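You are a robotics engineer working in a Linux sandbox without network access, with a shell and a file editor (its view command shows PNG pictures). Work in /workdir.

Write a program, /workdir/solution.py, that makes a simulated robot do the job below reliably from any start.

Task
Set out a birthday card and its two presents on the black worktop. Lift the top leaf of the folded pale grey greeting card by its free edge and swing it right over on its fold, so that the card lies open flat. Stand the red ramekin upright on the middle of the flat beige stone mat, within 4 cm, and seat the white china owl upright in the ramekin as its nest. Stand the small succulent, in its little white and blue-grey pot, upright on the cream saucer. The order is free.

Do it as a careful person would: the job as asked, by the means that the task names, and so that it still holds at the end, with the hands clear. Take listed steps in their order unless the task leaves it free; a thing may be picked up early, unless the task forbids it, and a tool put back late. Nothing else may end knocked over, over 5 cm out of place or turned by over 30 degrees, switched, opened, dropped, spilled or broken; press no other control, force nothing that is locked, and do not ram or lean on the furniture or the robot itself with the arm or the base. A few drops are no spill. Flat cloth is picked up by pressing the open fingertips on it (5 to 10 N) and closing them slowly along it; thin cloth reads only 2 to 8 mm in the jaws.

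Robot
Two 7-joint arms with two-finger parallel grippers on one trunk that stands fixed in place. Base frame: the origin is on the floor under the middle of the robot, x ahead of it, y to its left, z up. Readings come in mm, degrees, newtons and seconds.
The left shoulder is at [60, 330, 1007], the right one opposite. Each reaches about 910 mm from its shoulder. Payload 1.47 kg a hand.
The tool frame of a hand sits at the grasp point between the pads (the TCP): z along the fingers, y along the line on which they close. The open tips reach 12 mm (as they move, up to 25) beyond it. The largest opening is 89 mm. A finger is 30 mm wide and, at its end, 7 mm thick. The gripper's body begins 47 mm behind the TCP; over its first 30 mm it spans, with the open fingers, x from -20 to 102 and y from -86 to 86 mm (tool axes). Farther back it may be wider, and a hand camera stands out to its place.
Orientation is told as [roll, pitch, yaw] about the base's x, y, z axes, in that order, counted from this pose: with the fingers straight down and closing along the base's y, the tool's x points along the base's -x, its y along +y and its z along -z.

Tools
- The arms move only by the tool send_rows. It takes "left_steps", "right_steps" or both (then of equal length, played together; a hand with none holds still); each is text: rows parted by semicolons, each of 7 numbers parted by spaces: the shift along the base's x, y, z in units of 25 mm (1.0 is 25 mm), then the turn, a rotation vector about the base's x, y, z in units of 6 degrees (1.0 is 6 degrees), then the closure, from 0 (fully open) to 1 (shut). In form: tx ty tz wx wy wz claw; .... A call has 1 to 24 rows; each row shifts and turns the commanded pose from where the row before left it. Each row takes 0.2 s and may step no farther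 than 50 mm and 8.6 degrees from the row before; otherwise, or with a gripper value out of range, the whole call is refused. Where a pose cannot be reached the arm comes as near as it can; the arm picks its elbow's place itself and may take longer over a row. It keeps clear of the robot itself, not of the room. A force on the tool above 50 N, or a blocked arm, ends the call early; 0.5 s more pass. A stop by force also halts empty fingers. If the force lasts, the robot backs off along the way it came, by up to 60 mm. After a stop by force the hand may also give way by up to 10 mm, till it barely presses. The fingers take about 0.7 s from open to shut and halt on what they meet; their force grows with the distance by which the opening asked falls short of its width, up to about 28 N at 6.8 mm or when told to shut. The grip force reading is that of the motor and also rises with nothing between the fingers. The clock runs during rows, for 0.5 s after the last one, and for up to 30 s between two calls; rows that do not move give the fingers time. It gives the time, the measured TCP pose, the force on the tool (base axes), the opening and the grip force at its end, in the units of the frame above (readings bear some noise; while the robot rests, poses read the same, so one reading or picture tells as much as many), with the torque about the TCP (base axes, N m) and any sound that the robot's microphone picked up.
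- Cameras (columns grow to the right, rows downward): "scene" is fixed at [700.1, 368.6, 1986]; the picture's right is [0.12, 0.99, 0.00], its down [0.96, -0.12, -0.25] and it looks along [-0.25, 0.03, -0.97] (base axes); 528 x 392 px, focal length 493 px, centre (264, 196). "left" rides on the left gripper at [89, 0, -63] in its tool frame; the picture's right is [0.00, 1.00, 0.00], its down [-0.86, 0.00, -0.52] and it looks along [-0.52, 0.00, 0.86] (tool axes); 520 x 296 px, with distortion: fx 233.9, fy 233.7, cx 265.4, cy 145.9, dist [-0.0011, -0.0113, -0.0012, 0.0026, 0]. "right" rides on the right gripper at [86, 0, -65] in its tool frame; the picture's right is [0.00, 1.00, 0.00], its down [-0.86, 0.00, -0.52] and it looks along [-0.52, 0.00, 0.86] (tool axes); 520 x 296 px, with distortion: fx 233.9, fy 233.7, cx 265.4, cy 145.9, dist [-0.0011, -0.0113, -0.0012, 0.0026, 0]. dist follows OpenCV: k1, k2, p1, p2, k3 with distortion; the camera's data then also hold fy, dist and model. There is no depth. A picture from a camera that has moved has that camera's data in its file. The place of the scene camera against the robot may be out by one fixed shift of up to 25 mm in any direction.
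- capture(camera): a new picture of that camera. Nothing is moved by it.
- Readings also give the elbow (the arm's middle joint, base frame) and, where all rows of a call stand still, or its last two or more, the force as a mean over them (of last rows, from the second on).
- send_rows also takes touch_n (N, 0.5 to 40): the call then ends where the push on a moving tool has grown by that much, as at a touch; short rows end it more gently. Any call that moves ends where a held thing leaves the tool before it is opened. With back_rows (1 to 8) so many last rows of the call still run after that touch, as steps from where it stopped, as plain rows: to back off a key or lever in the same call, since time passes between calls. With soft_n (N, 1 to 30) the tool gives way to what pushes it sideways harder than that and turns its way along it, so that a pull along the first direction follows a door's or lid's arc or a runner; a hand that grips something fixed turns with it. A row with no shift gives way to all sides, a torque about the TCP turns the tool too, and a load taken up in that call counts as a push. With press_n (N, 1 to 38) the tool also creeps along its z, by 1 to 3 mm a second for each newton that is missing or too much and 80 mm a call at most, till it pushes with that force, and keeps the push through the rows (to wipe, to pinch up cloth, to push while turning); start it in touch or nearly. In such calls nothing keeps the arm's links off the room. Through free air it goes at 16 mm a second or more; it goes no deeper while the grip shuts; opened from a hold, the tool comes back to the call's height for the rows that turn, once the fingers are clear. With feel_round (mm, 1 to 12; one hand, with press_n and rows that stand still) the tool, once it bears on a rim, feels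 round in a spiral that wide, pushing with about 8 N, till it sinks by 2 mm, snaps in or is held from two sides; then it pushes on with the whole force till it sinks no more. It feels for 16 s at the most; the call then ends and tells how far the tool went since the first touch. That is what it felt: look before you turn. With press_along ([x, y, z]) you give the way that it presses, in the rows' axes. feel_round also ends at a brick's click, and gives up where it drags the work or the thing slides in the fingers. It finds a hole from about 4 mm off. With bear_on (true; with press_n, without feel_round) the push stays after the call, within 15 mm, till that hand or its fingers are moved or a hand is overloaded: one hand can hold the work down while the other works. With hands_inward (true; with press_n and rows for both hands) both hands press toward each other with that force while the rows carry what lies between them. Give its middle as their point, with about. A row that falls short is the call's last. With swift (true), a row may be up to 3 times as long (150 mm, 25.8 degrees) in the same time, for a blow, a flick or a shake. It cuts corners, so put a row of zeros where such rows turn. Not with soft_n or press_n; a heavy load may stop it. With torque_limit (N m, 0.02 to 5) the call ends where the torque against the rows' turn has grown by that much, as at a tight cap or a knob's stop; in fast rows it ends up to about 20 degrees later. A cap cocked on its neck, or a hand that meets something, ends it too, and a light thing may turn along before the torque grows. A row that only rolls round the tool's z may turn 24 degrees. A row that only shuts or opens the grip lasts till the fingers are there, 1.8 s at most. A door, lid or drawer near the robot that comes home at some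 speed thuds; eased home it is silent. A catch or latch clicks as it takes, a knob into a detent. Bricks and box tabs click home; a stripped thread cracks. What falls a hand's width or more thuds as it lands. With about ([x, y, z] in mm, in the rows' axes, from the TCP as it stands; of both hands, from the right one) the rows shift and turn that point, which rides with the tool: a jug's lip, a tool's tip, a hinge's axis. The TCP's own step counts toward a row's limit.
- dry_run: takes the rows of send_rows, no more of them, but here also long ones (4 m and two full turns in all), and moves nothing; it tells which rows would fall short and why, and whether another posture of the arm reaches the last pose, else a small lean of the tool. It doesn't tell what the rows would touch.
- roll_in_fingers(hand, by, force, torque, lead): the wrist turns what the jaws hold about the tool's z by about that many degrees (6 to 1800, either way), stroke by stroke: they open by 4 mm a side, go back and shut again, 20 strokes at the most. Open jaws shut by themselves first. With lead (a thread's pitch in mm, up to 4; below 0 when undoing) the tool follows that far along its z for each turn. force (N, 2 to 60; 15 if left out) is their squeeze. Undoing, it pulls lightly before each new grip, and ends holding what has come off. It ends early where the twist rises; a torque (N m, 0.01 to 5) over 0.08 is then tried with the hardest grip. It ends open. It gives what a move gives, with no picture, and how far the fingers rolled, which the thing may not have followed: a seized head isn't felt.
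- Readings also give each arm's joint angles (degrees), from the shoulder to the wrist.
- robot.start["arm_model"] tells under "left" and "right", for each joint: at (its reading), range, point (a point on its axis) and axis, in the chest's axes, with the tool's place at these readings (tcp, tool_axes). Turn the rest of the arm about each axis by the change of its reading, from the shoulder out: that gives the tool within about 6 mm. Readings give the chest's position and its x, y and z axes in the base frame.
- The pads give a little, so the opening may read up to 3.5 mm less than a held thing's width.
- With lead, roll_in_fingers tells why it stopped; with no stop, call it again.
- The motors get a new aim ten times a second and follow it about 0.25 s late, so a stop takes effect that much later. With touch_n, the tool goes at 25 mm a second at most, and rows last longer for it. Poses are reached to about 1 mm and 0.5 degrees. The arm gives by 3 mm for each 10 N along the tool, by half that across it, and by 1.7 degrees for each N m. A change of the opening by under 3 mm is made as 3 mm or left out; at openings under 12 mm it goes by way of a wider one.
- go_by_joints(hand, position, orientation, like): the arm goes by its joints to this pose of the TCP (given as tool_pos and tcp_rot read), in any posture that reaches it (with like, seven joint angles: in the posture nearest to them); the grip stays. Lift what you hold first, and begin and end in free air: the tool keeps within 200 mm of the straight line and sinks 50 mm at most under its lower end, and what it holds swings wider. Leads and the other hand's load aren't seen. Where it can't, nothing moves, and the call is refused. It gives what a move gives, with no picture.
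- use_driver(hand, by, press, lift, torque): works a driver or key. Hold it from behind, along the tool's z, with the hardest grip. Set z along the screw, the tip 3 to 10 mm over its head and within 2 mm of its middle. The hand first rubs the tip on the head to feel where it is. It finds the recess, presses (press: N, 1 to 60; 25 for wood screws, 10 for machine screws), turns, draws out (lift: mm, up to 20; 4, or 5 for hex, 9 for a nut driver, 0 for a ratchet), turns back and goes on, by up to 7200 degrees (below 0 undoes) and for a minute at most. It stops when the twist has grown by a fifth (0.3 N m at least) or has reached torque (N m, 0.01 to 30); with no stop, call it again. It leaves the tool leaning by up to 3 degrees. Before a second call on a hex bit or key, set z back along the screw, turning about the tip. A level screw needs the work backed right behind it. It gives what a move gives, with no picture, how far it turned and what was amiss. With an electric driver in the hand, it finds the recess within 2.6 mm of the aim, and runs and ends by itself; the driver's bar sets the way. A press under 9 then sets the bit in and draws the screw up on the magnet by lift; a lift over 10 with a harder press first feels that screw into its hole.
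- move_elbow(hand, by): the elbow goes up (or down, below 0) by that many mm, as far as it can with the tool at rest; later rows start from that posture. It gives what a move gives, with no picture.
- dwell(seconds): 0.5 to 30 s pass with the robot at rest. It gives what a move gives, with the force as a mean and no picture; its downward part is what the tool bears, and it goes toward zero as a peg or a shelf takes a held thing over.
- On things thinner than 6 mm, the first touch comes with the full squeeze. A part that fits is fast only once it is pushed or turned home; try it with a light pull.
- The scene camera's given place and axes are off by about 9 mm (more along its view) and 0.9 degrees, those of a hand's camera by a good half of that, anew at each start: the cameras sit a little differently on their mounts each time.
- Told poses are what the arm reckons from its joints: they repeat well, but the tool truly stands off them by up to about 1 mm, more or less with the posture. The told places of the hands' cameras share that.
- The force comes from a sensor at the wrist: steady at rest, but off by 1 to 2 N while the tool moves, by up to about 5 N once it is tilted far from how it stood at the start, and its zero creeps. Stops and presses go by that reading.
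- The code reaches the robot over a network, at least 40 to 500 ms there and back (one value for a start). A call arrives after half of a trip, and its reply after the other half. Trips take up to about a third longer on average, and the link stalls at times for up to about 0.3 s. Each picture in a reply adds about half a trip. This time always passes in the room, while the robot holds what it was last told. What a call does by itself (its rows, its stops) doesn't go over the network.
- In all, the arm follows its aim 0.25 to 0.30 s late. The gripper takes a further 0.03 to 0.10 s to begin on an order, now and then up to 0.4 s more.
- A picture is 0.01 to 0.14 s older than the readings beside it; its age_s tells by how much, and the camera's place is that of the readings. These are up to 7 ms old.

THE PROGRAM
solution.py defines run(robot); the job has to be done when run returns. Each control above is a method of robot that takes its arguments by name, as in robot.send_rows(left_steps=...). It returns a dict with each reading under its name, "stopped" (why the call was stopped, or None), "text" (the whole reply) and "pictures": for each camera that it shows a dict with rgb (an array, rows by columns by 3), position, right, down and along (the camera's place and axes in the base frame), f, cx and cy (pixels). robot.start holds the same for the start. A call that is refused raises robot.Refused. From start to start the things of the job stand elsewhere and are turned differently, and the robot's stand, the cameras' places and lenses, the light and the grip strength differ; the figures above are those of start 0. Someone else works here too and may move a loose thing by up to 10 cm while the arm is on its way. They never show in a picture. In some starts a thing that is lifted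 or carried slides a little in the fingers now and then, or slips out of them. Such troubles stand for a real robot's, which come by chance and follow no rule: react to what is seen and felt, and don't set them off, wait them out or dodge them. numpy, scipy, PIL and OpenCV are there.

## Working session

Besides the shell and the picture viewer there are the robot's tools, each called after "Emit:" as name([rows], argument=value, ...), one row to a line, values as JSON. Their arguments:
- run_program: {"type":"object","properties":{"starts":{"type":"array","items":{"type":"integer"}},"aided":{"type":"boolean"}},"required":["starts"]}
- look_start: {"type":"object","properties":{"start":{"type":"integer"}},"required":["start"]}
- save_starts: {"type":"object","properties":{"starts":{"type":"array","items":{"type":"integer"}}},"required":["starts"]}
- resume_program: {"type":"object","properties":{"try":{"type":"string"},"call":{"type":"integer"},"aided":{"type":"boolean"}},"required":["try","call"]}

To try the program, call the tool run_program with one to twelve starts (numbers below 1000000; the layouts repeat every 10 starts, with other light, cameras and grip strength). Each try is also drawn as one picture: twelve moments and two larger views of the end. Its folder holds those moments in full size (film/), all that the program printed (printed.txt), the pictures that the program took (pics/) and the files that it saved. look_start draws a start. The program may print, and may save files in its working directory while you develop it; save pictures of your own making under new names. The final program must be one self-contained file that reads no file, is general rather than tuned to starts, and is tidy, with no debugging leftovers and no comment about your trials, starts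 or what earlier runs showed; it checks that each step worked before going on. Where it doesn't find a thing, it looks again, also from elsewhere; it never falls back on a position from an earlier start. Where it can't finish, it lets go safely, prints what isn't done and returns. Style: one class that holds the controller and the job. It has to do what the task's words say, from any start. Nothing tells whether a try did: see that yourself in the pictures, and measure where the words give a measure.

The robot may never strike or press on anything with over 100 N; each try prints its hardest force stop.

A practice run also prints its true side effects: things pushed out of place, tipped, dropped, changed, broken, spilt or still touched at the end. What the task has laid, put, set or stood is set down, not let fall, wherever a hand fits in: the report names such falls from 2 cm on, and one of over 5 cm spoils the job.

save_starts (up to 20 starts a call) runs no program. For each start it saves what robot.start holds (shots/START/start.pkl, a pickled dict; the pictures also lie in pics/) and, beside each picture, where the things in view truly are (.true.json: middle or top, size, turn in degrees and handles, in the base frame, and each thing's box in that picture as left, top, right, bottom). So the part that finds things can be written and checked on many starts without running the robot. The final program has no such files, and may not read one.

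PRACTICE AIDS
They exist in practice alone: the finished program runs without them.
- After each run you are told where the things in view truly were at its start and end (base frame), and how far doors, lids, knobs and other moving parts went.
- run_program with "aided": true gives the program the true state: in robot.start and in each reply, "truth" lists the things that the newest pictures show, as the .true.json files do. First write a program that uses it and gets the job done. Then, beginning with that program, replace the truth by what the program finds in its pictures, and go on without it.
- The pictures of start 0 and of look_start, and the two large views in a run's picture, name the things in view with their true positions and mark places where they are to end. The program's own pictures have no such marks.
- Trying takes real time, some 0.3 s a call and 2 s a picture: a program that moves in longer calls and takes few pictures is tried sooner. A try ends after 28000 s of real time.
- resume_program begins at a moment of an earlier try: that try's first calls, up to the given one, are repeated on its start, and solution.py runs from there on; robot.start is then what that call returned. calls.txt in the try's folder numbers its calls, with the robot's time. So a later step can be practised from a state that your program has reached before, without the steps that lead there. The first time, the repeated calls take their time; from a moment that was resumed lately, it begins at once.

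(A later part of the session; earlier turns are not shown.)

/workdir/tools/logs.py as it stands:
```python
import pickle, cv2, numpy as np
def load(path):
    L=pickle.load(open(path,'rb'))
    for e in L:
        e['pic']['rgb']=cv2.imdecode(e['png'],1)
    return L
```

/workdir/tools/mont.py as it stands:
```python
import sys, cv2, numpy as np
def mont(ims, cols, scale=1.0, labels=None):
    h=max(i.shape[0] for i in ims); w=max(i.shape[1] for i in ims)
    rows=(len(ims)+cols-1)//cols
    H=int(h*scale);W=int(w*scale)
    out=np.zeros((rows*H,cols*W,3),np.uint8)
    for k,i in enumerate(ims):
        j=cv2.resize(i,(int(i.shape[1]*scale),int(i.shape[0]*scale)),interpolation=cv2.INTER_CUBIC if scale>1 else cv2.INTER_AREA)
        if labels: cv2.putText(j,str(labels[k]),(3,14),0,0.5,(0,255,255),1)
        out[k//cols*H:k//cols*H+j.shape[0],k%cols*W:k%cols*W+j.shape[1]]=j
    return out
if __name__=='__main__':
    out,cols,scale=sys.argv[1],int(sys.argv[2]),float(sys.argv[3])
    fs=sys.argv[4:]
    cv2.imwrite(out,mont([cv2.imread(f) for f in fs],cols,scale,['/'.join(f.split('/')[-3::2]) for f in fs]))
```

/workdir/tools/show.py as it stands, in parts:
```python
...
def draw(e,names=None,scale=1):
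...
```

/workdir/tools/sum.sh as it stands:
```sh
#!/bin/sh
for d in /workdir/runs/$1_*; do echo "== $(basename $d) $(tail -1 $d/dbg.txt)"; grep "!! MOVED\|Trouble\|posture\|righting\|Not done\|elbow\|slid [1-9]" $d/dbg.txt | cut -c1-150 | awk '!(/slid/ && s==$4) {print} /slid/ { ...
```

Emit:
run_program(starts=[90,91,92,93,94,95,96,97,98,99], aided=true)

```text
start 90: the program ran to its end; ended at 1227 s after 600 calls; force stops 0; side effects: none; picture: runs/022_start90/film.png
truly, at the start (base frame, mm): greeting card back leaf middle [400.0, 195.0, 951.0], turned to 31.9 degrees (shut 0.0, open 180.0); ramekin middle [405.0, 435.0, 933.0], turned 44.0 degrees; stone plant mat middle [540.0, 748.0, 914.0], turned 1.0 degrees; white china owl middle [672.0, 416.0, 958.0], turned -82.0 degrees; ramekin top [405.0, 435.0, 918.0], turned 44.0 degrees; small succulent middle [560.0, 390.0, 956.0], turned -124.0 degrees; saucer top [682.0, 184.0, 916.0], turned 166.0 degrees; greeting card middle [400.0, 207.0, 910.0], turned 0.0 degrees; front left hob knob middle [360.0, -205.0, 862.0], turned to 0.0 degrees (shut 0.0, open -270.0)
truly, at the end (base frame, mm): greeting card back leaf middle [398.0, 57.0, 910.0], turned to 180.0 degrees (shut 0.0, open 180.0); ramekin middle [540.0, 746.0, 941.0], turned 54.0 degrees; stone plant mat middle [540.0, 748.0, 914.0], turned 1.0 degrees; white china owl middle [540.0, 749.0, 974.0], turned -60.0 degrees; ramekin top [540.0, 746.0, 926.0], turned 54.0 degrees; small succulent middle [681.0, 184.0, 963.0], turned -140.0 degrees; greeting card middle [403.0, 205.0, 910.0], turned -2.0 degrees; scone middle [688.0, -318.0, 985.0]; scone middle [743.0, -383.0, 1064.0]; scone middle [729.0,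 -346.0, 1024.0]; rear right hob knob middle [360.0, -345.0, 862.0], turned to 0.0 degrees (shut 0.0, open -270.0); rear left hob knob middle [360.0, -275.0, 862.0], turned to 0.0 degrees (shut 0.0, open -270.0); front right hob knob middle [360.0, -415.0, 862.0], turned to 0.0 degrees (shut 0.0, open -270.0); scone middle [728.0, -386.0, 985.0]; front left hob knob middle [360.0, -205.0, 862.0], turned to 0.0 degrees (shut 0.0, open -270.0); scone middle [754.0, -424.0, 1024.0]
truly, parts that move: greeting card back leaf turns from 0 (shut) to 180 (open) degrees: 31.9 at the start, 31.9 to 180 on the way, 180 at the end; front left hob knob turns from 0 (shut) to -270 (open) degrees: 0 at the start, 0 to 0 on the way, 0 at the end; rear right hob knob turns from 0 (shut) to -270 (open) degrees: 0 at the start, 0 to 0 on the way, 0 at the end; rear left hob knob turns from 0 (shut) to -270 (open) degrees: 0 at the start, 0 to 0 on the way, 0 at the end; front right hob knob turns from 0 (shut) to -270 (open) degrees: 0 at the start, 0 to 0 on the way, 0 at the end; left unit top drawer slides from 0 (shut) to 420 (open) mm: 0 at the start, 0 to 0 on the way, 0 at the end; star lamp button slides from 0 (shut) to 4 (open) mm: -0 at the start, -0 to -0 on the way, -0 at the end; left unit middle drawer slides from 0 (shut) to 420 (open) mm: 0 at the start, 0 to 0 on the way, 0 at the end
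Trouble: the fingers touched something on their way round the owl
Trouble: the owl can't be found
Trouble: the owl can't be found
Trouble: the owl can't be found
Trouble: the owl can't be found
Trouble: the owl can't be found
Not done: the owl in the ramekin

start 91: the program ran to its end; ended at 298 s after 180 calls; force stops 0; side effects: none; picture: runs/022_start91/film.png
truly, at the start (base frame, mm): greeting card back leaf middle [400.0, 145.0, 951.0], turned to 31.9 degrees (shut 0.0, open 180.0); ramekin middle [398.0, 358.0, 933.0], turned 103.0 degrees; stone plant mat middle [532.0, 660.0, 914.0], turned -159.0 degrees; white china owl middle [533.0, 457.0, 958.0], turned -88.0 degrees; ramekin top [398.0, 358.0, 918.0], turned 103.0 degrees; small succulent middle [544.0, 308.0, 956.0], turned -143.0 degrees; saucer top [617.0, -29.0, 916.0], turned 58.0 degrees; greeting card middle [400.0, 157.0, 910.0], turned 0.0 degrees; saucer middle [617.0, -29.0, 920.0], turned 58.0 degrees; front left hob knob middle [360.0, -255.0, 862.0], turned to 0.0 degrees (shut 0.0, open -270.0)
truly, at the end (base frame, mm): greeting card back leaf middle [397.0, 9.0, 910.0], turned to 180.0 degrees (shut 0.0, open 180.0); ramekin middle [533.0, 658.0, 941.0], turned 123.0 degrees; stone plant mat middle [532.0, 660.0, 914.0], turned -159.0 degrees; white china owl middle [532.0, 659.0, 974.0], turned -78.0 degrees; ramekin top [533.0, 658.0, 926.0], turned 123.0 degrees; small succulent middle [617.0, -27.0, 963.0], turned -173.0 degrees; saucer top [617.0, -29.0, 916.0], turned 58.0 degrees; scone middle [688.0, -368.0, 985.0]; greeting card middle [402.0, 157.0, 910.0], turned -2.0 degrees; rear left hob knob middle [360.0, -325.0, 862.0],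 turned to 0.0 degrees (shut 0.0, open -270.0); scone middle [743.0, -433.0, 1064.0]; rear right hob knob middle [360.0, -395.0, 862.0], turned to 0.0 degrees (shut 0.0, open -270.0); front left hob knob middle [360.0, -255.0, 862.0], turned to 0.0 degrees (shut 0.0, open -270.0); front right hob knob middle [360.0, -465.0, 862.0], turned to 0.0 degrees (shut 0.0, open -270.0); scone middle [728.0, -436.0, 985.0]; grey butter dish cover middle [765.0, -258.0, 1010.0], turned -88.0 degrees
truly, parts that move: greeting card back leaf turns from 0 (shut) to 180 (open) degrees: 31.9 at the start, 31.9 to 180 on the way, 180 at the end; front left hob knob turns from 0 (shut) to -270 (open) degrees: 0 at the start, 0 to 0 on the way, 0 at the end; rear left hob knob turns from 0 (shut) to -270 (open) degrees: 0 at the start, 0 to 0 on the way, 0 at the end; rear right hob knob turns from 0 (shut) to -270 (open) degrees: 0 at the start, 0 to 0 on the way, 0 at the end; front right hob knob turns from 0 (shut) to -270 (open) degrees: 0 at the start, 0 to 0 on the way, 0 at the end; left unit top drawer slides from 0 (shut) to 420 (open) mm: 0 at the start, 0 to 0 on the way, 0 at the end; star lamp button slides from 0 (shut) to 4 (open) mm: -0 at the start, -0 to -0 on the way, -0 at the end; left unit middle drawer slides from 0 (shut) to 420 (open) mm: 0 at the start, 0 to 0 on the way, 0 at the end
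All done.

start 92: the program ran to its end; ended at 338 s after 189 calls; force stops 0; side effects: none; picture: runs/022_start92/film.png
truly, at the start (base frame, mm): greeting card back leaf middle [400.0, 145.0, 951.0], turned to 31.9 degrees (shut 0.0, open 180.0); ramekin middle [476.0, 407.0, 933.0], turned -150.0 degrees; stone plant mat middle [552.0, 748.0, 914.0], turned 148.0 degrees; white china owl middle [613.0, 456.0, 958.0], turned -79.0 degrees; ramekin top [476.0, 407.0, 918.0], turned -150.0 degrees; small succulent middle [636.0, 343.0, 956.0], turned -138.0 degrees; saucer top [649.0, 63.0, 916.0], turned 18.0 degrees; greeting card middle [400.0, 157.0, 910.0], turned 0.0 degrees; front left hob knob middle [360.0, -255.0, 862.0], turned to 0.0 degrees (shut 0.0, open -270.0); saucer middle [649.0, 63.0, 920.0], turned 18.0 degrees
truly, at the end (base frame, mm): greeting card back leaf middle [407.0, 10.0, 910.0], turned to 180.0 degrees (shut 0.0, open 180.0); ramekin middle [550.0, 746.0, 941.0], turned -134.0 degrees; stone plant mat middle [552.0, 748.0, 914.0], turned 148.0 degrees; white china owl middle [547.0, 747.0, 974.0], turned -61.0 degrees; small succulent middle [647.0, 65.0, 963.0], turned -154.0 degrees; scone middle [688.0, -368.0, 985.0]; greeting card middle [402.0, 158.0, 910.0], turned 2.0 degrees; rear left hob knob middle [360.0, -325.0, 862.0], turned to 0.0 degrees (shut 0.0, open -270.0); scone middle [743.0, -433.0, 1064.0]; rear right hob knob middle [360.0, -395.0, 862.0], turned to 0.0 degrees (shut 0.0, open -270.0); front left hob knob middle [360.0, -255.0, 862.0], turned to 0.0 degrees (shut 0.0, open -270.0); front right hob knob middle [360.0, -465.0, 862.0], turned to 0.0 degrees (shut 0.0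, open -270.0); scone middle [728.0, -436.0, 985.0]; grey butter dish cover middle [765.0, -258.0, 1010.0], turned -88.0 degrees; scone middle [754.0, -474.0, 1024.0]; scone middle [768.0, -370.0, 985.0]
truly, parts that move: greeting card back leaf turns from 0 (shut) to 180 (open) degrees: 31.9 at the start, 31.7 to 180 on the way, 180 at the end; front left hob knob turns from 0 (shut) to -270 (open) degrees: 0 at the start, 0 to 0 on the way, 0 at the end; rear left hob knob turns from 0 (shut) to -270 (open) degrees: 0 at the start, 0 to 0 on the way, 0 at the end; rear right hob knob turns from 0 (shut) to -270 (open) degrees: 0 at the start, 0 to 0 on the way, 0 at the end; front right hob knob turns from 0 (shut) to -270 (open) degrees: 0 at the start, 0 to 0 on the way, 0 at the end; star lamp button slides from 0 (shut) to 4 (open) mm: -0 at the start, -0 to -0 on the way, -0 at the end; left unit top drawer slides from 0 (shut) to 420 (open) mm: 0 at the start, 0 to 0 on the way, 0 at the end; left unit middle drawer slides from 0 (shut) to 420 (open) mm: 0 at the start, 0 to 0 on the way, 0 at the end
Trouble: the fingers touched something on their way round the succulent
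All done.

start 93: the program ran to its end; ended at 317 s after 173 calls; force stops 0; side effects: none; picture: runs/022_start93/film.png
truly, at the start (base frame, mm): greeting card back leaf middle [350.0, 145.0, 951.0], turned to 31.9 degrees (shut 0.0, open 180.0); ramekin middle [326.0, 316.0, 933.0], turned 58.0 degrees; stone plant mat middle [464.0, 651.0, 914.0], turned 103.0 degrees; white china owl middle [631.0, 456.0, 958.0], turned -5.0 degrees; ramekin top [326.0, 316.0, 918.0], turned 58.0 degrees; small succulent middle [522.0, 316.0, 956.0], turned -113.0 degrees; saucer top [627.0, -34.0, 916.0], turned -95.0 degrees; scone middle [638.0, -368.0, 985.0]; scone middle [679.0, -396.0, 1024.0]; scone middle [693.0, -433.0, 1064.0]; scone middle [678.0, -436.0, 985.0]; grey butter dish cover middle [715.0, -258.0, 1010.0], turned -88.0 degrees; scone middle [718.0, -370.0, 985.0]; thin serving board middle [716.0, -368.0, 959.0], turned -89.0 degrees; grey butter dish middle [715.0, -258.0, 974.0], turned -88.0 degrees; scone middle [704.0, -474.0, 1024.0]
truly, at the end (base frame, mm): greeting card back leaf middle [347.0, 8.0, 910.0], turned to 180.0 degrees (shut 0.0, open 180.0); ramekin middle [463.0, 650.0, 941.0], turned 87.0 degrees; stone plant mat middle [464.0, 651.0, 914.0], turned 103.0 degrees; white china owl middle [462.0, 651.0, 974.0], turned 7.0 degrees; small succulent middle [625.0, -30.0, 963.0], turned -143.0 degrees; saucer top [627.0, -34.0, 916.0], turned -95.0 degrees; scone middle [638.0, -368.0, 985.0]; scone middle [679.0, -396.0, 1024.0]; scone middle [693.0, -433.0, 1064.0]; scone middle [678.0, -436.0, 985.0]; grey butter dish cover middle [715.0, -258.0, 1010.0], turned -88.0 degrees; scone middle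 [704.0, -474.0, 1024.0]; greeting card middle [351.0, 156.0, 910.0], turned -2.0 degrees; scone middle [718.0, -370.0, 985.0]; rear left hob knob middle [310.0, -325.0, 862.0], turned to 0.0 degrees (shut 0.0, open -270.0); grey butter dish middle [715.0, -258.0, 974.0], turned -88.0 degrees
truly, parts that move: greeting card back leaf turns from 0 (shut) to 180 (open) degrees: 31.9 at the start, 31.8 to 180 on the way, 180 at the end; rear left hob knob turns from 0 (shut) to -270 (open) degrees: 0 at the start, 0 to 0 on the way, 0 at the end; left unit top drawer slides from 0 (shut) to 420 (open) mm: 0 at the start, 0 to 0 on the way, 0 at the end; star lamp button slides from 0 (shut) to 4 (open) mm: -0 at the start, -0 to -0 on the way, -0 at the end; front left hob knob turns from 0 (shut) to -270 (open) degrees: 0 at the start, 0 to 0 on the way, 0 at the end; rear right hob knob turns from 0 (shut) to -270 (open) degrees: 0 at the start, 0 to 0 on the way, 0 at the end; front right hob knob turns from 0 (shut) to -270 (open) degrees: 0 at the start, 0 to 0 on the way, 0 at the end
All done.

start 94: the program ran to its end; ended at 513 s after 317 calls; force stops 0; side effects: none; picture: runs/022_start94/film.png
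truly, at the start (base frame, mm): greeting card back leaf middle [400.0, 195.0, 951.0], turned to 31.9 degrees (shut 0.0, open 180.0); ramekin middle [454.0, 468.0, 933.0], turned 129.0 degrees; stone plant mat middle [570.0, 798.0, 914.0], turned 15.0 degrees; white china owl middle [644.0, 514.0, 958.0], turned 93.0 degrees; ramekin top [454.0, 468.0, 918.0], turned 129.0 degrees; small succulent middle [537.0, 212.0, 956.0], turned -53.0 degrees; saucer top [525.0, 13.0, 916.0], turned -11.0 degrees; saucer middle [525.0, 13.0, 920.0], turned -11.0 degrees; greeting card middle [400.0, 207.0, 910.0], turned 0.0 degrees; front left hob knob middle [360.0, -205.0, 862.0], turned to 0.0 degrees (shut 0.0, open -270.0)
truly, at the end (base frame, mm): greeting card back leaf middle [389.0, 101.0, 910.0], turned to 180.0 degrees (shut 0.0, open 180.0); ramekin middle [571.0, 797.0, 941.0], turned 126.0 degrees; stone plant mat middle [570.0, 798.0, 914.0], turned 15.0 degrees; white china owl middle [644.0, 514.0, 958.0], turned 93.0 degrees; ramekin top [571.0, 797.0, 926.0], turned 126.0 degrees; small succulent middle [526.0, 16.0, 963.0], turned -74.0 degrees; saucer top [525.0, 13.0, 916.0], turned -11.0 degrees; greeting card middle [379.0, 248.0, 910.0], turned 4.0 degrees; scone middle [688.0, -318.0, 985.0]; scone middle [743.0, -383.0, 1064.0]; scone middle [729.0, -346.0, 1024.0]; rear right hob knob middle [360.0, -345.0, 862.0], turned to 0.0 degrees (shut 0.0, open -270.0); rear left hob knob middle [360.0, -275.0, 862.0], turned to 0.0 degrees (shut 0.0, open -270.0); front right hob knob middle [360.0, -415.0, 862.0], turned to 0.0 degrees (shut 0.0, open -270.0); scone middle [728.0, -386.0, 985.0]; front left hob knob middle [360.0, -205.0, 862.0],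 turned to 0.0 degrees (shut 0.0, open -270.0)
truly, parts that move: greeting card back leaf turns from 0 (shut) to 180 (open) degrees: 31.9 at the start, 31.9 to 180 on the way, 180 at the end; front left hob knob turns from 0 (shut) to -270 (open) degrees: 0 at the start, 0 to 0 on the way, 0 at the end; rear right hob knob turns from 0 (shut) to -270 (open) degrees: 0 at the start, 0 to 0 on the way, 0 at the end; rear left hob knob turns from 0 (shut) to -270 (open) degrees: 0 at the start, 0 to 0 on the way, 0 at the end; front right hob knob turns from 0 (shut) to -270 (open) degrees: 0 at the start, 0 to 0 on the way, 0 at the end; left unit top drawer slides from 0 (shut) to 420 (open) mm: 0 at the start, 0 to 0 on the way, 0 at the end; star lamp button slides from 0 (shut) to 4 (open) mm: -0 at the start, -0 to -0 on the way, -0 at the end; left unit middle drawer slides from 0 (shut) to 420 (open) mm: 0 at the start, 0 to 0 on the way, 0 at the end
Trouble: the ramekin is no longer where it was
Trouble: the owl is no longer where it was
Trouble: the owl is no longer where it was
Trouble: the owl is no longer where it was
Trouble: the owl is no longer where it was
Trouble: the owl is no longer where it was
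Trouble: the owl is no longer where it was
Not done: the owl in the ramekin

start 95: the program ran to its end; ended at 291 s after 191 calls; force stops 0; side effects: none; picture: runs/022_start95/film.png
truly, at the start (base frame, mm): greeting card back leaf middle [400.0, 245.0, 951.0], turned to 31.9 degrees (shut 0.0, open 180.0); ramekin middle [426.0, 489.0, 933.0], turned -63.0 degrees; stone plant mat middle [341.0, 723.0, 914.0], turned 77.0 degrees; white china owl middle [616.0, 523.0, 958.0], turned -104.0 degrees; ramekin top [426.0, 489.0, 918.0], turned -63.0 degrees; small succulent middle [669.0, 416.0, 956.0], turned -179.0 degrees; saucer top [657.0, 211.0, 916.0], turned -172.0 degrees; greeting card middle [400.0, 257.0, 910.0], turned 0.0 degrees; front left hob knob middle [360.0, -155.0, 862.0], turned to 0.0 degrees (shut 0.0, open -270.0); rear left hob knob middle [360.0, -225.0, 862.0], turned to 0.0 degrees (shut 0.0, open -270.0); saucer middle [657.0, 211.0, 920.0], turned -172.0 degrees; left unit top drawer middle [555.0, 292.0, 764.0], slid to 0.0 (shut 0.0, open 420.0)
truly, at the end (base frame, mm): greeting card back leaf middle [406.0, 109.0, 910.0], turned to 180.0 degrees (shut 0.0, open 180.0); ramekin middle [342.0, 722.0, 941.0], turned -61.0 degrees; stone plant mat middle [341.0, 723.0, 914.0], turned 77.0 degrees; white china owl middle [340.0, 722.0, 974.0], turned -102.0 degrees; small succulent middle [657.0, 212.0, 963.0], turned 162.0 degrees; greeting card middle [403.0, 257.0, 910.0], turned 1.0 degrees; scone middle [743.0, -333.0, 1064.0]; scone middle [688.0, -268.0, 985.0]; scone middle [729.0, -296.0, 1024.0]; rear right hob knob middle [360.0, -295.0, 862.0], turned to 0.0 degrees (shut 0.0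, open -270.0); front right hob knob middle [360.0, -365.0, 862.0], turned to 0.0 degrees (shut 0.0, open -270.0); scone middle [728.0, -336.0, 985.0]; rear left hob knob middle [360.0, -225.0, 862.0], turned to 0.0 degrees (shut 0.0, open -270.0); scone middle [754.0, -374.0, 1024.0]; top left oven knob middle [360.0, -455.0, 862.0], turned to 0.0 degrees (shut 0.0, open 270.0); scone middle [732.0, -415.0, 985.0]
truly, parts that move: greeting card back leaf turns from 0 (shut) to 180 (open) degrees: 31.9 at the start, 31.9 to 180 on the way, 180 at the end; front left hob knob turns from 0 (shut) to -270 (open) degrees: 0 at the start, 0 to 0 on the way, 0 at the end; rear left hob knob turns from 0 (shut) to -270 (open) degrees: 0 at the start, 0 to 0 on the way, 0 at the end; left unit top drawer slides from 0 (shut) to 420 (open) mm: 0 at the start, 0 to 0 on the way, 0 at the end; rear right hob knob turns from 0 (shut) to -270 (open) degrees: 0 at the start, 0 to 0 on the way, 0 at the end; front right hob knob turns from 0 (shut) to -270 (open) degrees: 0 at the start, 0 to 0 on the way, 0 at the end; top left oven knob turns from 0 (shut) to 270 (open) degrees: 0 at the start, 0 to 0 on the way, 0 at the end; left unit middle drawer slides from 0 (shut) to 420 (open) mm: 0 at the start, 0 to 0 on the way, 0 at the end
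Trouble: the owl slid in the fingers
All done.

start 96: the program ran to its end; ended at 315 s after 183 calls; force stops 0; side effects: none; picture: runs/022_start96/film.png
truly, at the start (base frame, mm): greeting card back leaf middle [450.0, 195.0, 951.0], turned to 31.9 degrees (shut 0.0, open 180.0); ramekin middle [433.0, 464.0, 933.0], turned -164.0 degrees; stone plant mat middle [342.0, 651.0, 914.0], turned -159.0 degrees; white china owl middle [558.0, 452.0, 958.0], turned 159.0 degrees; ramekin top [433.0, 464.0, 918.0], turned -164.0 degrees; small succulent middle [704.0, 395.0, 956.0], turned 90.0 degrees; saucer top [661.0, 237.0, 916.0], turned 34.0 degrees; greeting card middle [450.0, 207.0, 910.0], turned 0.0 degrees; front left hob knob middle [410.0, -205.0, 862.0], turned to 0.0 degrees (shut 0.0, open -270.0); rear left hob knob middle [410.0, -275.0, 862.0], turned to 0.0 degrees (shut 0.0, open -270.0)
truly, at the end (base frame, mm): greeting card back leaf middle [457.0, 57.0, 910.0], turned to 180.0 degrees (shut 0.0, open 180.0); ramekin middle [340.0, 651.0, 941.0], turned -148.0 degrees; stone plant mat middle [342.0, 651.0, 914.0], turned -159.0 degrees; white china owl middle [341.0, 650.0, 974.0], turned 169.0 degrees; small succulent middle [660.0, 238.0, 963.0], turned 75.0 degrees; greeting card middle [451.0, 205.0, 910.0], turned 2.0 degrees; rear right hob knob middle [410.0, -345.0, 862.0], turned to 0.0 degrees (shut 0.0, open -270.0); rear left hob knob middle [410.0, -275.0, 862.0], turned to 0.0 degrees (shut 0.0, open -270.0); front right hob knob middle [410.0, -415.0, 862.0], turned to 0.0 degrees (shut 0.0, open -270.0); front left hob knob middle [410.0, -205.0, 862.0], turned to 0.0 degrees (shut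 0.0, open -270.0); scone middle [738.0, -318.0, 985.0]; saucer middle [661.0, 237.0, 920.0], turned 34.0 degrees; top left oven knob middle [410.0, -505.0, 862.0], turned to 0.0 degrees (shut 0.0, open 270.0); scone middle [793.0, -383.0, 1064.0]; scone middle [779.0, -346.0, 1024.0]; scone middle [778.0, -386.0, 985.0]
truly, parts that move: greeting card back leaf turns from 0 (shut) to 180 (open) degrees: 31.9 at the start, 31.9 to 180 on the way, 180 at the end; front left hob knob turns from 0 (shut) to -270 (open) degrees: 0 at the start, 0 to 0 on the way, 0 at the end; rear left hob knob turns from 0 (shut) to -270 (open) degrees: 0 at the start, 0 to 0 on the way, 0 at the end; rear right hob knob turns from 0 (shut) to -270 (open) degrees: 0 at the start, 0 to 0 on the way, 0 at the end; front right hob knob turns from 0 (shut) to -270 (open) degrees: 0 at the start, 0 to 0 on the way, 0 at the end; top left oven knob turns from 0 (shut) to 270 (open) degrees: 0 at the start, 0 to 0 on the way, 0 at the end; bottom left oven knob turns from 0 (shut) to 270 (open) degrees: 0 at the start, 0 to 0 on the way, 0 at the end; left unit top drawer slides from 0 (shut) to 420 (open) mm: 0 at the start, 0 to 0 on the way, 0 at the end
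Trouble: the ramekin is no longer where it was
All done.

start 97: the program ran to its end; ended at 280 s after 168 calls; force stops 0; side effects: none; picture: runs/022_start97/film.png
truly, at the start (base frame, mm): greeting card back leaf middle [450.0, 145.0, 951.0], turned to 31.9 degrees (shut 0.0, open 180.0); ramekin middle [474.0, 419.0, 933.0], turned -47.0 degrees; stone plant mat middle [479.0, 677.0, 914.0], turned -150.0 degrees; white china owl middle [633.0, 412.0, 958.0], turned -78.0 degrees; ramekin top [474.0, 419.0, 918.0], turned -47.0 degrees; small succulent middle [720.0, 246.0, 956.0], turned -108.0 degrees; saucer top [643.0, 27.0, 916.0], turned 62.0 degrees; greeting card middle [450.0, 157.0, 910.0], turned 0.0 degrees; saucer middle [643.0, 27.0, 920.0], turned 62.0 degrees; front left hob knob middle [410.0, -255.0, 862.0], turned to 0.0 degrees (shut 0.0, open -270.0); rear left hob knob middle [410.0, -325.0, 862.0], turned to 0.0 degrees (shut 0.0, open -270.0)
truly, at the end (base frame, mm): greeting card back leaf middle [455.0, 8.0, 910.0], turned to 180.0 degrees (shut 0.0, open 180.0); ramekin middle [480.0, 675.0, 941.0], turned -27.0 degrees; stone plant mat middle [479.0, 677.0, 914.0], turned -150.0 degrees; white china owl middle [479.0, 672.0, 974.0], turned -61.0 degrees; ramekin top [480.0, 675.0, 926.0], turned -27.0 degrees; small succulent middle [643.0, 30.0, 963.0], turned -129.0 degrees; greeting card middle [452.0, 156.0, 910.0], turned 1.0 degrees; rear left hob knob middle [410.0, -325.0, 862.0], turned to 0.0 degrees (shut 0.0, open -270.0); rear right hob knob middle [410.0, -395.0, 862.0], turned to 0.0 degrees (shut 0.0, open -270.0); front left hob knob middle [410.0, -255.0, 862.0], turned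 to 0.0 degrees (shut 0.0, open -270.0); front right hob knob middle [410.0, -465.0, 862.0], turned to 0.0 degrees (shut 0.0, open -270.0); scone middle [738.0, -368.0, 985.0]; scone middle [779.0, -396.0, 1024.0]; scone middle [793.0, -433.0, 1064.0]; top left oven knob middle [410.0, -555.0, 862.0], turned to 0.0 degrees (shut 0.0, open 270.0); scone middle [778.0, -436.0, 985.0]
truly, parts that move: greeting card back leaf turns from 0 (shut) to 180 (open) degrees: 31.9 at the start, 31.8 to 180 on the way, 180 at the end; front left hob knob turns from 0 (shut) to -270 (open) degrees: 0 at the start, 0 to 0 on the way, 0 at the end; rear left hob knob turns from 0 (shut) to -270 (open) degrees: 0 at the start, 0 to 0 on the way, 0 at the end; rear right hob knob turns from 0 (shut) to -270 (open) degrees: 0 at the start, 0 to 0 on the way, 0 at the end; front right hob knob turns from 0 (shut) to -270 (open) degrees: 0 at the start, 0 to 0 on the way, 0 at the end; top left oven knob turns from 0 (shut) to 270 (open) degrees: 0 at the start, 0 to 0 on the way, 0 at the end; star lamp button slides from 0 (shut) to 4 (open) mm: -0 at the start, -0 to -0 on the way, -0 at the end; left unit top drawer slides from 0 (shut) to 420 (open) mm: 0 at the start, 0 to 0 on the way, 0 at the end
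All done.

start 98: the program ran to its end; ended at 307 s after 185 calls; force stops 0; side effects: none; picture: runs/022_start98/film.png
truly, at the start (base frame, mm): greeting card back leaf middle [400.0, 195.0, 951.0], turned to 31.9 degrees (shut 0.0, open 180.0); ramekin middle [365.0, 375.0, 933.0], turned 75.0 degrees; stone plant mat middle [604.0, 716.0, 914.0], turned -110.0 degrees; white china owl middle [673.0, 504.0, 958.0], turned -85.0 degrees; ramekin top [365.0, 375.0, 918.0], turned 75.0 degrees; small succulent middle [568.0, 341.0, 956.0], turned 21.0 degrees; saucer top [675.0, 107.0, 916.0], turned 39.0 degrees; greeting card middle [400.0, 207.0, 910.0], turned 0.0 degrees; front left hob knob middle [360.0, -205.0, 862.0], turned to 0.0 degrees (shut 0.0, open -270.0)
truly, at the end (base frame, mm): greeting card back leaf middle [402.0, 57.0, 910.0], turned to 180.0 degrees (shut 0.0, open 180.0); ramekin middle [604.0, 716.0, 941.0], turned 104.0 degrees; stone plant mat middle [604.0, 716.0, 914.0], turned -110.0 degrees; white china owl middle [600.0, 717.0, 974.0], turned -75.0 degrees; small succulent middle [675.0, 106.0, 963.0], turned 0.0 degrees; greeting card middle [401.0, 205.0, 910.0], turned 0.0 degrees; scone middle [688.0, -318.0, 985.0]; scone middle [729.0, -346.0, 1024.0]; rear right hob knob middle [360.0, -345.0, 862.0], turned to 0.0 degrees (shut 0.0, open -270.0); rear left hob knob middle [360.0, -275.0, 862.0], turned to 0.0 degrees (shut 0.0, open -270.0); front right hob knob middle [360.0, -415.0, 862.0], turned to 0.0 degrees (shut 0.0, open -270.0); front left hob knob middle [360.0, -205.0, 862.0], turned to 0.0 degrees (shut 0.0, open -270.0); scone middle [754.0, -424.0, 1024.0]; scone middle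 [732.0, -465.0, 985.0]; top left oven knob middle [360.0, -505.0, 862.0], turned to 0.0 degrees (shut 0.0, open 270.0); scone middle [768.0, -320.0, 985.0]
truly, parts that move: greeting card back leaf turns from 0 (shut) to 180 (open) degrees: 31.9 at the start, 31.9 to 180 on the way, 180 at the end; front left hob knob turns from 0 (shut) to -270 (open) degrees: 0 at the start, 0 to 0 on the way, 0 at the end; rear right hob knob turns from 0 (shut) to -270 (open) degrees: 0 at the start, 0 to 0 on the way, 0 at the end; rear left hob knob turns from 0 (shut) to -270 (open) degrees: 0 at the start, 0 to 0 on the way, 0 at the end; front right hob knob turns from 0 (shut) to -270 (open) degrees: 0 at the start, 0 to 0 on the way, 0 at the end; left unit top drawer slides from 0 (shut) to 420 (open) mm: 0 at the start, 0 to 0 on the way, 0 at the end; star lamp button slides from 0 (shut) to 4 (open) mm: -0 at the start, -0 to -0 on the way, -0 at the end; left unit middle drawer slides from 0 (shut) to 420 (open) mm: 0 at the start, 0 to 0 on the way, 0 at the end
Trouble: the ramekin is no longer where it was
All done.

start 99: the program ran to its end; ended at 327 s after 189 calls; force stops 0; side effects: none; picture: runs/022_start99/film.png
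truly, at the start (base frame, mm): greeting card back leaf middle [400.0, 195.0, 951.0], turned to 31.9 degrees (shut 0.0, open 180.0); ramekin middle [355.0, 439.0, 933.0], turned -84.0 degrees; stone plant mat middle [294.0, 657.0, 914.0], turned -134.0 degrees; white china owl middle [613.0, 461.0, 958.0], turned 170.0 degrees; ramekin top [355.0, 439.0, 918.0], turned -84.0 degrees; small succulent middle [572.0, 194.0, 956.0], turned -89.0 degrees; saucer top [533.0, 12.0, 916.0], turned -98.0 degrees; greeting card middle [400.0, 207.0, 910.0], turned 0.0 degrees; saucer middle [533.0, 12.0, 920.0], turned -98.0 degrees; front left hob knob middle [360.0, -205.0, 862.0], turned to 0.0 degrees (shut 0.0, open -270.0)
truly, at the end (base frame, mm): greeting card back leaf middle [396.0, 59.0, 910.0], turned to 180.0 degrees (shut 0.0, open 180.0); ramekin middle [293.0, 656.0, 941.0], turned -64.0 degrees; stone plant mat middle [294.0, 657.0, 914.0], turned -134.0 degrees; white china owl middle [292.0, 657.0, 974.0], turned -178.0 degrees; small succulent middle [532.0, 14.0, 963.0], turned -108.0 degrees; saucer top [533.0, 12.0, 916.0], turned -98.0 degrees; greeting card middle [403.0, 207.0, 910.0], turned -3.0 degrees; scone middle [688.0, -318.0, 985.0]; scone middle [743.0, -383.0, 1064.0]; scone middle [729.0, -346.0, 1024.0]; rear right hob knob middle [360.0, -345.0, 862.0], turned to 0.0 degrees (shut 0.0, open -270.0); rear left hob knob middle [360.0, -275.0, 862.0], turned to 0.0 degrees (shut 0.0, open -270.0); front right hob knob middle [360.0, -415.0, 862.0], turned to 0.0 degrees (shut 0.0, open -270.0); scone middle [728.0, -386.0, 985.0]; front left hob knob middle [360.0, -205.0, 862.0], turned to 0.0 degrees (shut 0.0, open -270.0); scone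 middle [732.0, -465.0, 985.0]
truly, parts that move: greeting card back leaf turns from 0 (shut) to 180 (open) degrees: 31.9 at the start, 31.9 to 180 on the way, 180 at the end; front left hob knob turns from 0 (shut) to -270 (open) degrees: 0 at the start, 0 to 0 on the way, 0 at the end; rear right hob knob turns from 0 (shut) to -270 (open) degrees: 0 at the start, 0 to 0 on the way, 0 at the end; rear left hob knob turns from 0 (shut) to -270 (open) degrees: 0 at the start, 0 to 0 on the way, 0 at the end; front right hob knob turns from 0 (shut) to -270 (open) degrees: 0 at the start, 0 to 0 on the way, 0 at the end; left unit top drawer slides from 0 (shut) to 420 (open) mm: 0 at the start, 0 to 0 on the way, 0 at the end; left unit middle drawer slides from 0 (shut) to 420 (open) mm: 0 at the start, 0 to 0 on the way, 0 at the end
Trouble: the ramekin is no longer where it was
All done.
```

```bash
cd /workdir; sh tools/sum.sh 022 5; echo; grep -n "owl" runs/022_start94/dbg.txt | cut -c1-150 | sed -n 1,32p
```

```text
== 022_start90 END t 1226.8 pictures 274 cpu 229
!! MOVED owl [672.0, 416.0, 958.0] -82.0 -> [705.0, 481.0, 958.0] -87.0 t 164.5 tcp [668.4, 418.6, 1012.1]
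!! Trouble: the fingers touched something on their way round the owl
!! Trouble: the owl can't be found
!! Trouble: the owl can't be found
!! Trouble: the owl can't be found
== 022_start91 END t 298.3 pictures 73 cpu 46
    elbow [38.0, 333.9, 1304.0] [139.1, -582.1, 1145.2] [-0.1, -14.3, -4.1, 143.8, 44.4, 63.5, 149.6] [-40.0, 0.2, -1.2] [-1.1, -0.6, 2.5] 0.0
    elbow [38.0, 333.9, 1304.0] [139.0, -581.1, 1145.0] [-0.1, -14.3, -4.1, 143.8, 44.4, 63.5, 149.6] [-40.0, 0.2, -1.2] [-0.8, -0.5, 2.0] 0.0
    elbow [38.0, 333.9, 1304.0] [91.1, -600.1, 1128.2] [-0.1, -14.4, -4.1, 143.8, 44.4, 63.5, 149.7] [-39.9, 0.2, -1.2] [-0.4, 0.1, 0.8] 0.0
== 022_start92 END t 337.6 pictures 76 cpu 49
!! Trouble: the fingers touched something on their way round the succulent
    elbow [21.2, 318.0, 1302.1] [152.1, -581.0, 1139.0] [-9.9, -18.0, 5.2, 147.0, 47.9, 63.0, 150.6] [-39.8, 0.1, 2.9] [-0.4, 0.2, 1.1] 0.0
    elbow [21.2, 318.0, 1302.1] [153.1, -580.1, 1138.8] [-9.9, -18.0, 5.2, 147.0, 47.9, 63.0, 150.6] [-39.8, 0.1, 2.9] [-0.6, -0.1, 0.9] 0.0
    elbow [21.2, 318.0, 1302.1] [115.0, -599.9, 1119.1] [-9.9, -18.0, 5.2, 147.0, 47.9, 63.0, 150.6] [-39.8, 0.1, 2.9] [-0.5, 0.3, 0.9] 0.0
== 022_start93 END t 316.7 pictures 69 cpu 47
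    load ramekin slid 6.0 h 19 err [-0.2 -0.3 -0.5] tilt 4 w 8.3 F [0.0, 0.0, -2.0]
    elbow [-16.9, 329.1, 1294.9] [105.1, -591.2, 1143.0] [-2.2, -25.0, -2.3, 152.8, 43.3, 64.8, 150.5] [-39.6, 0.1, -1.7] [-0.1, 0.6, 2.1] 0.0
    elbow [-16.9, 329.1, 1294.9] [105.1, -591.2, 1143.0] [-2.2, -25.1, -2.2, 152.8, 43.3, 64.8, 150.5] [-39.6, 0.1, -1.7] [0.0, 0.5, 2.0] 0.0
    elbow [-16.9, 329.1, 1294.9] [45.0, -606.0, 1117.9] [-2.2, -25.1, -2.2, 152.9, 43.3, 64.8, 150.5] [-39.6, 0.1, -1.7] [0.3, 0.4, 1.9] 0.0
== 022_start94 END t 513.2 pictures 125 cpu 87
!! MOVED ramekin [454.0, 468.0, 933.0] 129.0 -> [387.0, 461.0, 933.0] 126.0 t 85.0 tcp [448.5, 429.8, 950.3]
!! Trouble: the ramekin is no longer where it was
!! Trouble: the owl is no longer where it was
!! Trouble: the owl is no longer where it was
!! Trouble: the owl is no longer where it was
== 022_start95 END t 291.3 pictures 77 cpu 47
    load owl slid 22.5 h 1 err [-1.2  0.1  1.4] tilt 2 w 56.0 F [1.2, 0.1, 0.9]
!! Trouble: the owl slid in the fingers
    load owl slid 22.5 h 1 err [-1.2  0.1  1.4] tilt 2 w 56.0 F [1.2, 0.1, 0.9]
    elbow [47.0, 339.0, 1303.9] [253.0, -515.8, 1138.2] [-9.2, -12.2, -11.6, 140.5, 37.6, 70.5, 142.3] [-40.0, -0.2, 1.6] [0.0, -0.5, 2.6] 0.0
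    elbow [47.0, 339.0, 1303.9] [253.0, -515.1, 1138.2] [-9.2, -12.2, -11.6, 140.5, 37.6, 70.5, 142.3] [-39.9, -0.2, 1.6] [0.4, -0.1, 1.6] 0.0
== 022_start96 END t 314.6 pictures 74 cpu 46
!! MOVED ramekin [433.0, 464.0, 933.0] -164.0 -> [424.0, 390.0, 933.0] -163.0 t 86.2 tcp [429.5, 424.9, 950.2]
!! Trouble: the ramekin is no longer where it was
    elbow [76.9, 338.0, 1304.1] [216.0, -542.0, 1146.1] [-4.0, -6.6, -7.2, 135.9, 43.5, 65.4, 147.6] [-40.1, 0.1, 2.7] [-0.1, 0.0, 0.9] 0.0
    elbow [76.9, 338.0, 1304.1] [216.0, -542.0, 1146.1] [-4.0, -6.6, -7.2, 135.9, 43.5, 65.4, 147.5] [-40.1, 0.0, 2.7] [0.5, -0.2, 0.4] 0.0
    elbow [76.9, 338.0, 1304.1] [180.0, -569.0, 1137.1] [-4.0, -6.6, -7.2, 135.9, 43.5, 65.4, 147.5] [-40.1, 0.0, 2.7] [0.9, 0.2, 0.3] 0.0
== 022_start97 END t 279.9 pictures 67 cpu 44
    elbow [80.8, 334.1, 1304.1] [178.1, -571.0, 1135.1] [1.6, -6.1, -4.8, 135.7, 46.0, 61.5, 151.4] [-39.7, 0.1, 1.4] [-0.5, -0.3, 1.6] 0.0
    elbow [80.8, 334.1, 1304.1] [178.1, -571.0, 1135.1] [1.6, -6.2, -4.8, 135.8, 46.0, 61.5, 151.4] [-39.7, 0.1, 1.4] [-0.3, -0.5, 1.5] 0.0
    elbow [80.8, 334.1, 1304.1] [148.0, -594.9, 1110.9] [1.6, -6.2, -4.8, 135.8, 46.0, 61.5, 151.4] [-39.7, 0.1, 1.4] [-0.2, -0.3, 1.6] 0.0
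== 022_start98 END t 307.4 pictures 75 cpu 53
!! MOVED ramekin [365.0, 375.0, 933.0] 75.0 -> [419.0, 349.0, 933.0] 74.0 t 81.1 tcp [352.2, 337.5, 950.1]
!! Trouble: the ramekin is no longer where it was
    elbow [41.9, 336.0, 1304.1] [155.0, -579.9, 1137.9] [-4.4, -13.4, -8.2, 142.5, 41.1, 67.1, 145.9] [-40.3, 0.1, 0.2] [0.0, -0.2, 0.3] 0.0
== 022_start99 END t 327.1 pictures 76 cpu 50
!! MOVED ramekin [355.0, 439.0, 933.0] -84.0 -> [418.0, 370.0, 933.0] -84.0 t 90.4 tcp [352.7, 400.3, 949.9]
!! Trouble: the ramekin is no longer where it was
    elbow [45.9, 342.1, 1304.1] [145.0, -581.0, 1143.0] [1.0, -12.6, -13.0, 141.3, 39.1, 67.6, 145.7] [-39.8, 0.1, -2.1] [0.1, 0.5, 1.1] 0.0

27:    cand owl [([646.0, 514.0], 0.52), ([646.0, 514.0], 0.52), ([539.0, 201.0], 0.35)] err [2.2 0.  0. ]
29:    spot owl seen 0.52 0.52 err [2.2 2.1 0. ]  0.2s
49:    spot owl seen 0.52 0.52 err [2.1 0.2 0. ]  0.7s
68:    spot owl no 0.0 0.0 err [2.1 0.2 0. ]  0.1s
75:    spot owl no 0.0 0.0 err [2.1 0.2 0. ]  0.2s
80:    spot owl no 0.0 0.0 err [2.1 0.2 0. ]  0.2s
84:    spot owl seen 0.25 0.55 err [2.1 0.2 0. ]  0.2s
88:    spot owl no 0.08 0.19 err [2.1 0.2 0. ]  0.2s
96:    spot owl seen 0.52 0.52 err [1.9 0.4 0. ]  0.5s
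104:    spot owl seen 0.52 0.52 err [2.2 1.5 0. ]  0.2s
105:grasp owl (20, 0) [  0.7 126.6  -7.4] [23.3 36.4  2.4]
107:    spot owl seen 0.48 0.48 err [2.8 0.2 0. ]  0.2s
109:    spot owl seen 0.48 0.48 err [17.8 -1.1  0. ] !! BIG !! JUMP 0.2s
110:!! Trouble: the owl is no longer where it was
115:    spot owl seen 0.53 0.53 err [ 0.9 -0.3  0. ] !! JUMP 0.1s
123:    spot owl seen 0.51 0.51 err [2.1 1.6 0. ]  0.2s
124:grasp owl (20, 0) [  0.7 126.7  -7.4] [23.3 36.5  2.4]
126:    spot owl seen 0.46 0.46 err [ 1.5 -0.1  0. ]  0.2s
128:    spot owl seen 0.49 0.49 err [19.  -0.6  0. ] !! BIG !! JUMP 0.2s
129:!! Trouble: the owl is no longer where it was
134:    spot owl seen 0.53 0.53 err [1.  0.1 0. ] !! JUMP 0.1s
142:    spot owl seen 0.51 0.51 err [1.8 1.4 0. ]  0.2s
143:grasp owl (20, 0) [  0.7 127.   -7.4] [23.3 36.3  2.4]
145:    spot owl seen 0.46 0.46 err [2.3 0.5 0. ]  0.2s
147:    spot owl seen 0.47 0.47 err [17.8 -1.   0. ] !! BIG !! JUMP 0.2s
148:!! Trouble: the owl is no longer where it was
153:    spot owl seen 0.51 0.51 err [1.3 0.5 0. ] !! JUMP 0.7s
161:    spot owl seen 0.51 0.52 err [2.1 1.4 0. ]  0.2s
162:grasp owl (20, 0) [  0.7 126.7  -7.4] [23.3 36.9  2.4]
164:    spot owl seen 0.47 0.47 err [2.2 0.1 0. ]  0.2s
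166:    spot owl seen 0.5 0.5 err [18.  -0.6  0. ] !! BIG !! JUMP 0.3s
167:!! Trouble: the owl is no longer where it was
```

```bash
cd /workdir; grep "owl\|^#\|Trouble" runs/022_start90/dbg.txt | grep -v survey | cut -c1-150 | awk '/grasp owl/{f=1} f' | head -70
```

```text
grasp owl (10, 0) [  2.7  70.4 -27.1] [20.3 45.7  0.9]
#32 t=159.1 confirm<pick<put<attempt [ 658.1  422.5 1080.9] j3 -1.4
    spot owl seen 0.62 0.62 err [ 1.2 -0.2  0. ]  0.0s
!! MOVED owl [672.0, 416.0, 958.0] -82.0 -> [705.0, 481.0, 958.0] -87.0 t 164.5 tcp [668.4, 418.6, 1012.1]
!! Trouble: the fingers touched something on their way round the owl
    spot owl seen 0.58 0.58 err [2.2 0.5 0. ] !! JUMP 0.5s
#36 t=186.1 view<inspect<find<put [ 505.2  734.3 1123. ] j3 -23.7
#37 t=190.1 view<inspect<find<put [ 590.6  484.2 1138.9] j3 -14.2
    spot owl seen 0.57 0.57 err [ 1.9 -0.4  0. ]  0.0s
grasp owl (10, 0) [  6.1  29.  -27. ] [ 21.3  20.2 -29.1]
#38 t=192.9 confirm<pick<put<attempt [ 689.8  488.4 1078.7] j3 -9.6
    spot owl seen 0.56 0.56 err [ 0.8 -0.6  0. ]  0.0s
#39 t=199.0 confirm<grasp<pick<put [706.  479.  982.2] j3 -9.9
    spot owl seen 0.59 0.59 err [ 1.3 -2.3  0. ]  0.0s
#40 t=204.1 watch_load<watch_load<carry<put [ 706.3  477.5 1002.3] j3 -9.8
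    load owl slid 0 h 23 err [ 1.6 -0.9  0.1] tilt 1 w 55.5 F [-0.1, -0.2, -1.4]
#41 t=207.2 watch_load<watch_load<carry<put [ 659.9  527.5 1001.7] j3 -12.7
    load owl slid 0 h 22 err [ 1.8 -0.3 -0.5] tilt 1 w 55.5 F [-0.1, -0.3, -1.7]
#42 t=210.4 watch_load<watch_load<carry<put [ 610.6  607.7 1005.1] j3 -16.6
    load owl slid 0 h 26 err [ 2.1 -0.5 -1.1] tilt 2 w 55.5 F [-0.5, -0.4, -1.4]
#43 t=215.0 watch_load<watch_load<carry<put [ 540.4  746.  1051.5] j3 -22.4
    load owl slid 0 h 72 err [ 2.9 -0.9  2.3] tilt 3 w 55.5 F [0.3, -0.6, -1.0]
    lower owl 3.4 err [ 2.2 -0.8  2.4] F [0.1, -0.3, 0.2] w 55.5 tilt 3
#44 t=225.3 view<inspect<find<put [ 489.   726.4 1149.6] j3 -27.9
    spot owl seen -0.05 0.32 err [ 1.2 -2.8  0. ]  0.2s
#45 t=229.3 view<inspect<find<put [ 461.4  773.6 1135.8] j3 -22.8
    spot owl seen 0.04 0.35 err [ 1.2 -2.8  0. ]  0.2s
    spot owl no -0.05 0.21 err [ 1.2 -2.8  0. ]  0.7s
#49 t=246.6 view<inspect<find<attempt [ 488.5  727.4 1149.6] j3 -10.7
    spot owl seen -0.02 0.31 err [ 1.2 -2.8  0. ]  0.2s
#50 t=250.4 view<inspect<find<attempt [ 460.8  773.5 1137. ] j3 -7.6
    spot owl no 0.04 0.34 err [ 1.2 -2.8  0. ]  0.3s
#51 t=253.9 view<inspect<find<attempt [ 485.5  742.1 1148.9] j3 -11.3
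    spot owl seen -0.01 0.24 err [ 1.2 -2.8  0. ]  0.3s
    cand owl [([255.0, 117.0], 0.26), ([542.0, 389.0], 0.25), ([756.0, 569.0], 0.25)] err [-285.2 -631.8  -16. ] !! BIG
#52 t=262.6 view<inspect<find<attempt [ 246.4  138.8 1140.5] j3 27.6
    spot owl no 0.03 0.13 err [-285.2 -631.8  -16. ] !! BIG  0.2s
#53 t=266.4 view<inspect<find<attempt [ 262.2  140.9 1139.2] j3 22.0
    spot owl no 0.03 0.11 err [-285.2 -631.8  -16. ] !! BIG  0.2s
#54 t=269.9 view<inspect<find<attempt [ 252.1  141.3 1140. ] j3 25.6
    spot owl no 0.06 0.08 err [-285.2 -631.8  -16. ] !! BIG  0.2s
#55 t=274.5 view<inspect<find<attempt [ 519.4  394.  1141. ] j3 22.4
    spot owl seen 0.15 0.16 err [   2.4 -360.2  -16. ] !! BIG  0.2s
#56 t=278.1 view<inspect<find<attempt [ 527.8  407.7 1139.5] j3 21.1
    spot owl seen 0.03 0.11 err [   2.4 -360.2  -16. ] !! BIG  0.3s
#57 t=281.5 view<inspect<find<attempt [ 520.5  400.6 1139.8] j3 20.7
    spot owl seen 0.08 0.11 err [   2.4 -360.2  -16. ] !! BIG  0.2s
#58 t=285.9 view<inspect<find<attempt [ 590.5  568.5 1138.4] j3 11.8
    spot owl no 0.21 0.23 err [ 216.1 -180.2  -16. ] !! BIG  0.2s
#59 t=289.9 view<inspect<find<attempt [ 589.5  615.9 1127.2] j3 15.8
    spot owl no 0.2 0.26 err [ 216.1 -180.2  -16. ] !! BIG  0.3s
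#60 t=294.3 view<inspect<find<attempt [ 589.6  580.7 1136.8] j3 15.3
    spot owl no 0.19 0.22 err [ 216.1 -180.2  -16. ] !! BIG  0.2s
    cand owl [([815.0, 464.0], 0.44), ([454.0, 763.0], 0.28), ([760.0, 575.0], 0.25)] err [ 275.  -284.9  -16. ] !! BIG
#65 t=317.6 view<inspect<find<attempt [ 589.7  469.1 1139.3] j3 24.3
    spot owl seen 0.32 0.33 err [ 275.  -284.9  -16. ] !! BIG  0.2s
#66 t=321.3 view<inspect<find<attempt [ 589.3  482.7 1140.6] j3 31.4
    spot owl seen 0.24 0.42 err [ 275.  -284.9  -16. ] !! BIG  0.2s
#67 t=324.6 view<inspect<find<attempt [ 590.8  473.8 1139.8] j3 27.3
    spot owl seen 0.29 0.32 err [ 275.  -284.9  -16. ] !! BIG  0.2s
#68 t=329.1 view<inspect<find<attempt [ 431.7  751.9 1148.2] j3 11.6
    spot owl seen 0.36 0.36 err [-79.   22.6  -8. ] !! BIG  0.2s
#69 t=332.8 view<inspect<find<attempt [ 422.3  780.8 1145.1] j3 15.2
    spot owl no 0.05 0.14 err [-79.   22.6  -8. ] !! BIG  0.2s
#70 t=336.1 view<inspect<find<attempt [ 421.9  762.2 1145.2] j3 11.3
    spot owl seen 0.1 0.17 err [-79.   22.6  -8. ] !! BIG  0.2s
#71 t=340.2 view<inspect<find<attempt [ 590.1  575.2 1137.4] j3 22.8
    spot owl no 0.18 0.26 err [ 219.9 -174.2  -16. ] !! BIG  0.2s
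#72 t=344.0 view<inspect<find<attempt [ 590.7  620.6 1128.2] j3 27.4
    spot owl no 0.21 0.24 err [ 219.9 -174.2  -16. ] !! BIG  0.2s
```

```bash
cd /workdir; sed -n 104,110p runs/022_start94/dbg.txt | cut -c1-100; grep -B12 -m1 "Trouble" runs/022_start92/dbg.txt | cut -c1-130; python3 - <<'EOF'
import sys; sys.path.insert(0,'/workdir/tools')
from show import *
A=load('/workdir/runs/022_start90/log.pkl'); B=load('/workdir/runs/022_start94/log.pkl')
ib=[i for i,e in enumerate(B) if e['tag'].startswith('confirm<grasp')][2]
ims=[draw(A[i],['owl','ramekin']) for i in (44,45,47,48)]+[draw(B[i],['owl']) for i in (ib-1,ib)]
cv2.imwrite('/workdir/view/a.png',mont(ims,2,1.0,['90 #44','90 #45','90 #47','90 #48',f'94 {ib-1}',f'94 {ib}']))
EOF
```

```text
    spot owl seen 0.52 0.52 err [2.2 1.5 0. ]  0.2s
grasp owl (20, 0) [  0.7 126.6  -7.4] [23.3 36.4  2.4]
#39 t=155.4 confirm<pick<put<attempt [ 610.8  519.  1075.7] j3 -18.3
    spot owl seen 0.48 0.48 err [2.8 0.2 0. ]  0.2s
#40 t=160.9 confirm<grasp<pick<put [647.1 514.7 977.5] j3 -16.6
    spot owl seen 0.48 0.48 err [17.8 -1.1  0. ] !! BIG !! JUMP 0.2s
!! Trouble: the owl is no longer where it was
    spot owl seen 0.48 0.48 err [-1.4 -0.3  0. ]  0.7s
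    spot succulent seen 0.73 0.73 err [-2.1 -0.4  0.5]  0.1s
    spot saucer seen 0.89 0.89 err [-4.2  1.4  0. ]  0.0s
    spot mat seen 0.71 0.72 err [-6.8 -5.2  0. ] !! BIG  0.0s
    spot card seen 0.67 0.67 err [-1.7  0.2  0.   0.2  0.6]  0.1s
#44 t=182.0 view<inspect<find<put [ 591.8   82.  1104.6] j3 32.0
    spot saucer seen 0.9 0.9 err [-1.2  0.4  0. ]  0.0s
#45 t=185.3 view<inspect<find<put [ 589.6  349.5 1137.7] j3 18.4
    spot succulent seen 0.74 0.74 err [-1.4  0.4  0.5]  0.0s
grasp succulent (20, 0) [  2.4 169.  -23.7] [ 16.9 103.  -49.4]
#46 t=187.4 confirm<pick<put<attempt [ 601.3  357.6 1061.4] j3 15.9
    spot succulent seen 0.8 0.8 err [-0.6 -0.4  0.5]  0.0s
!! Trouble: the fingers touched something on their way round the succulent
```

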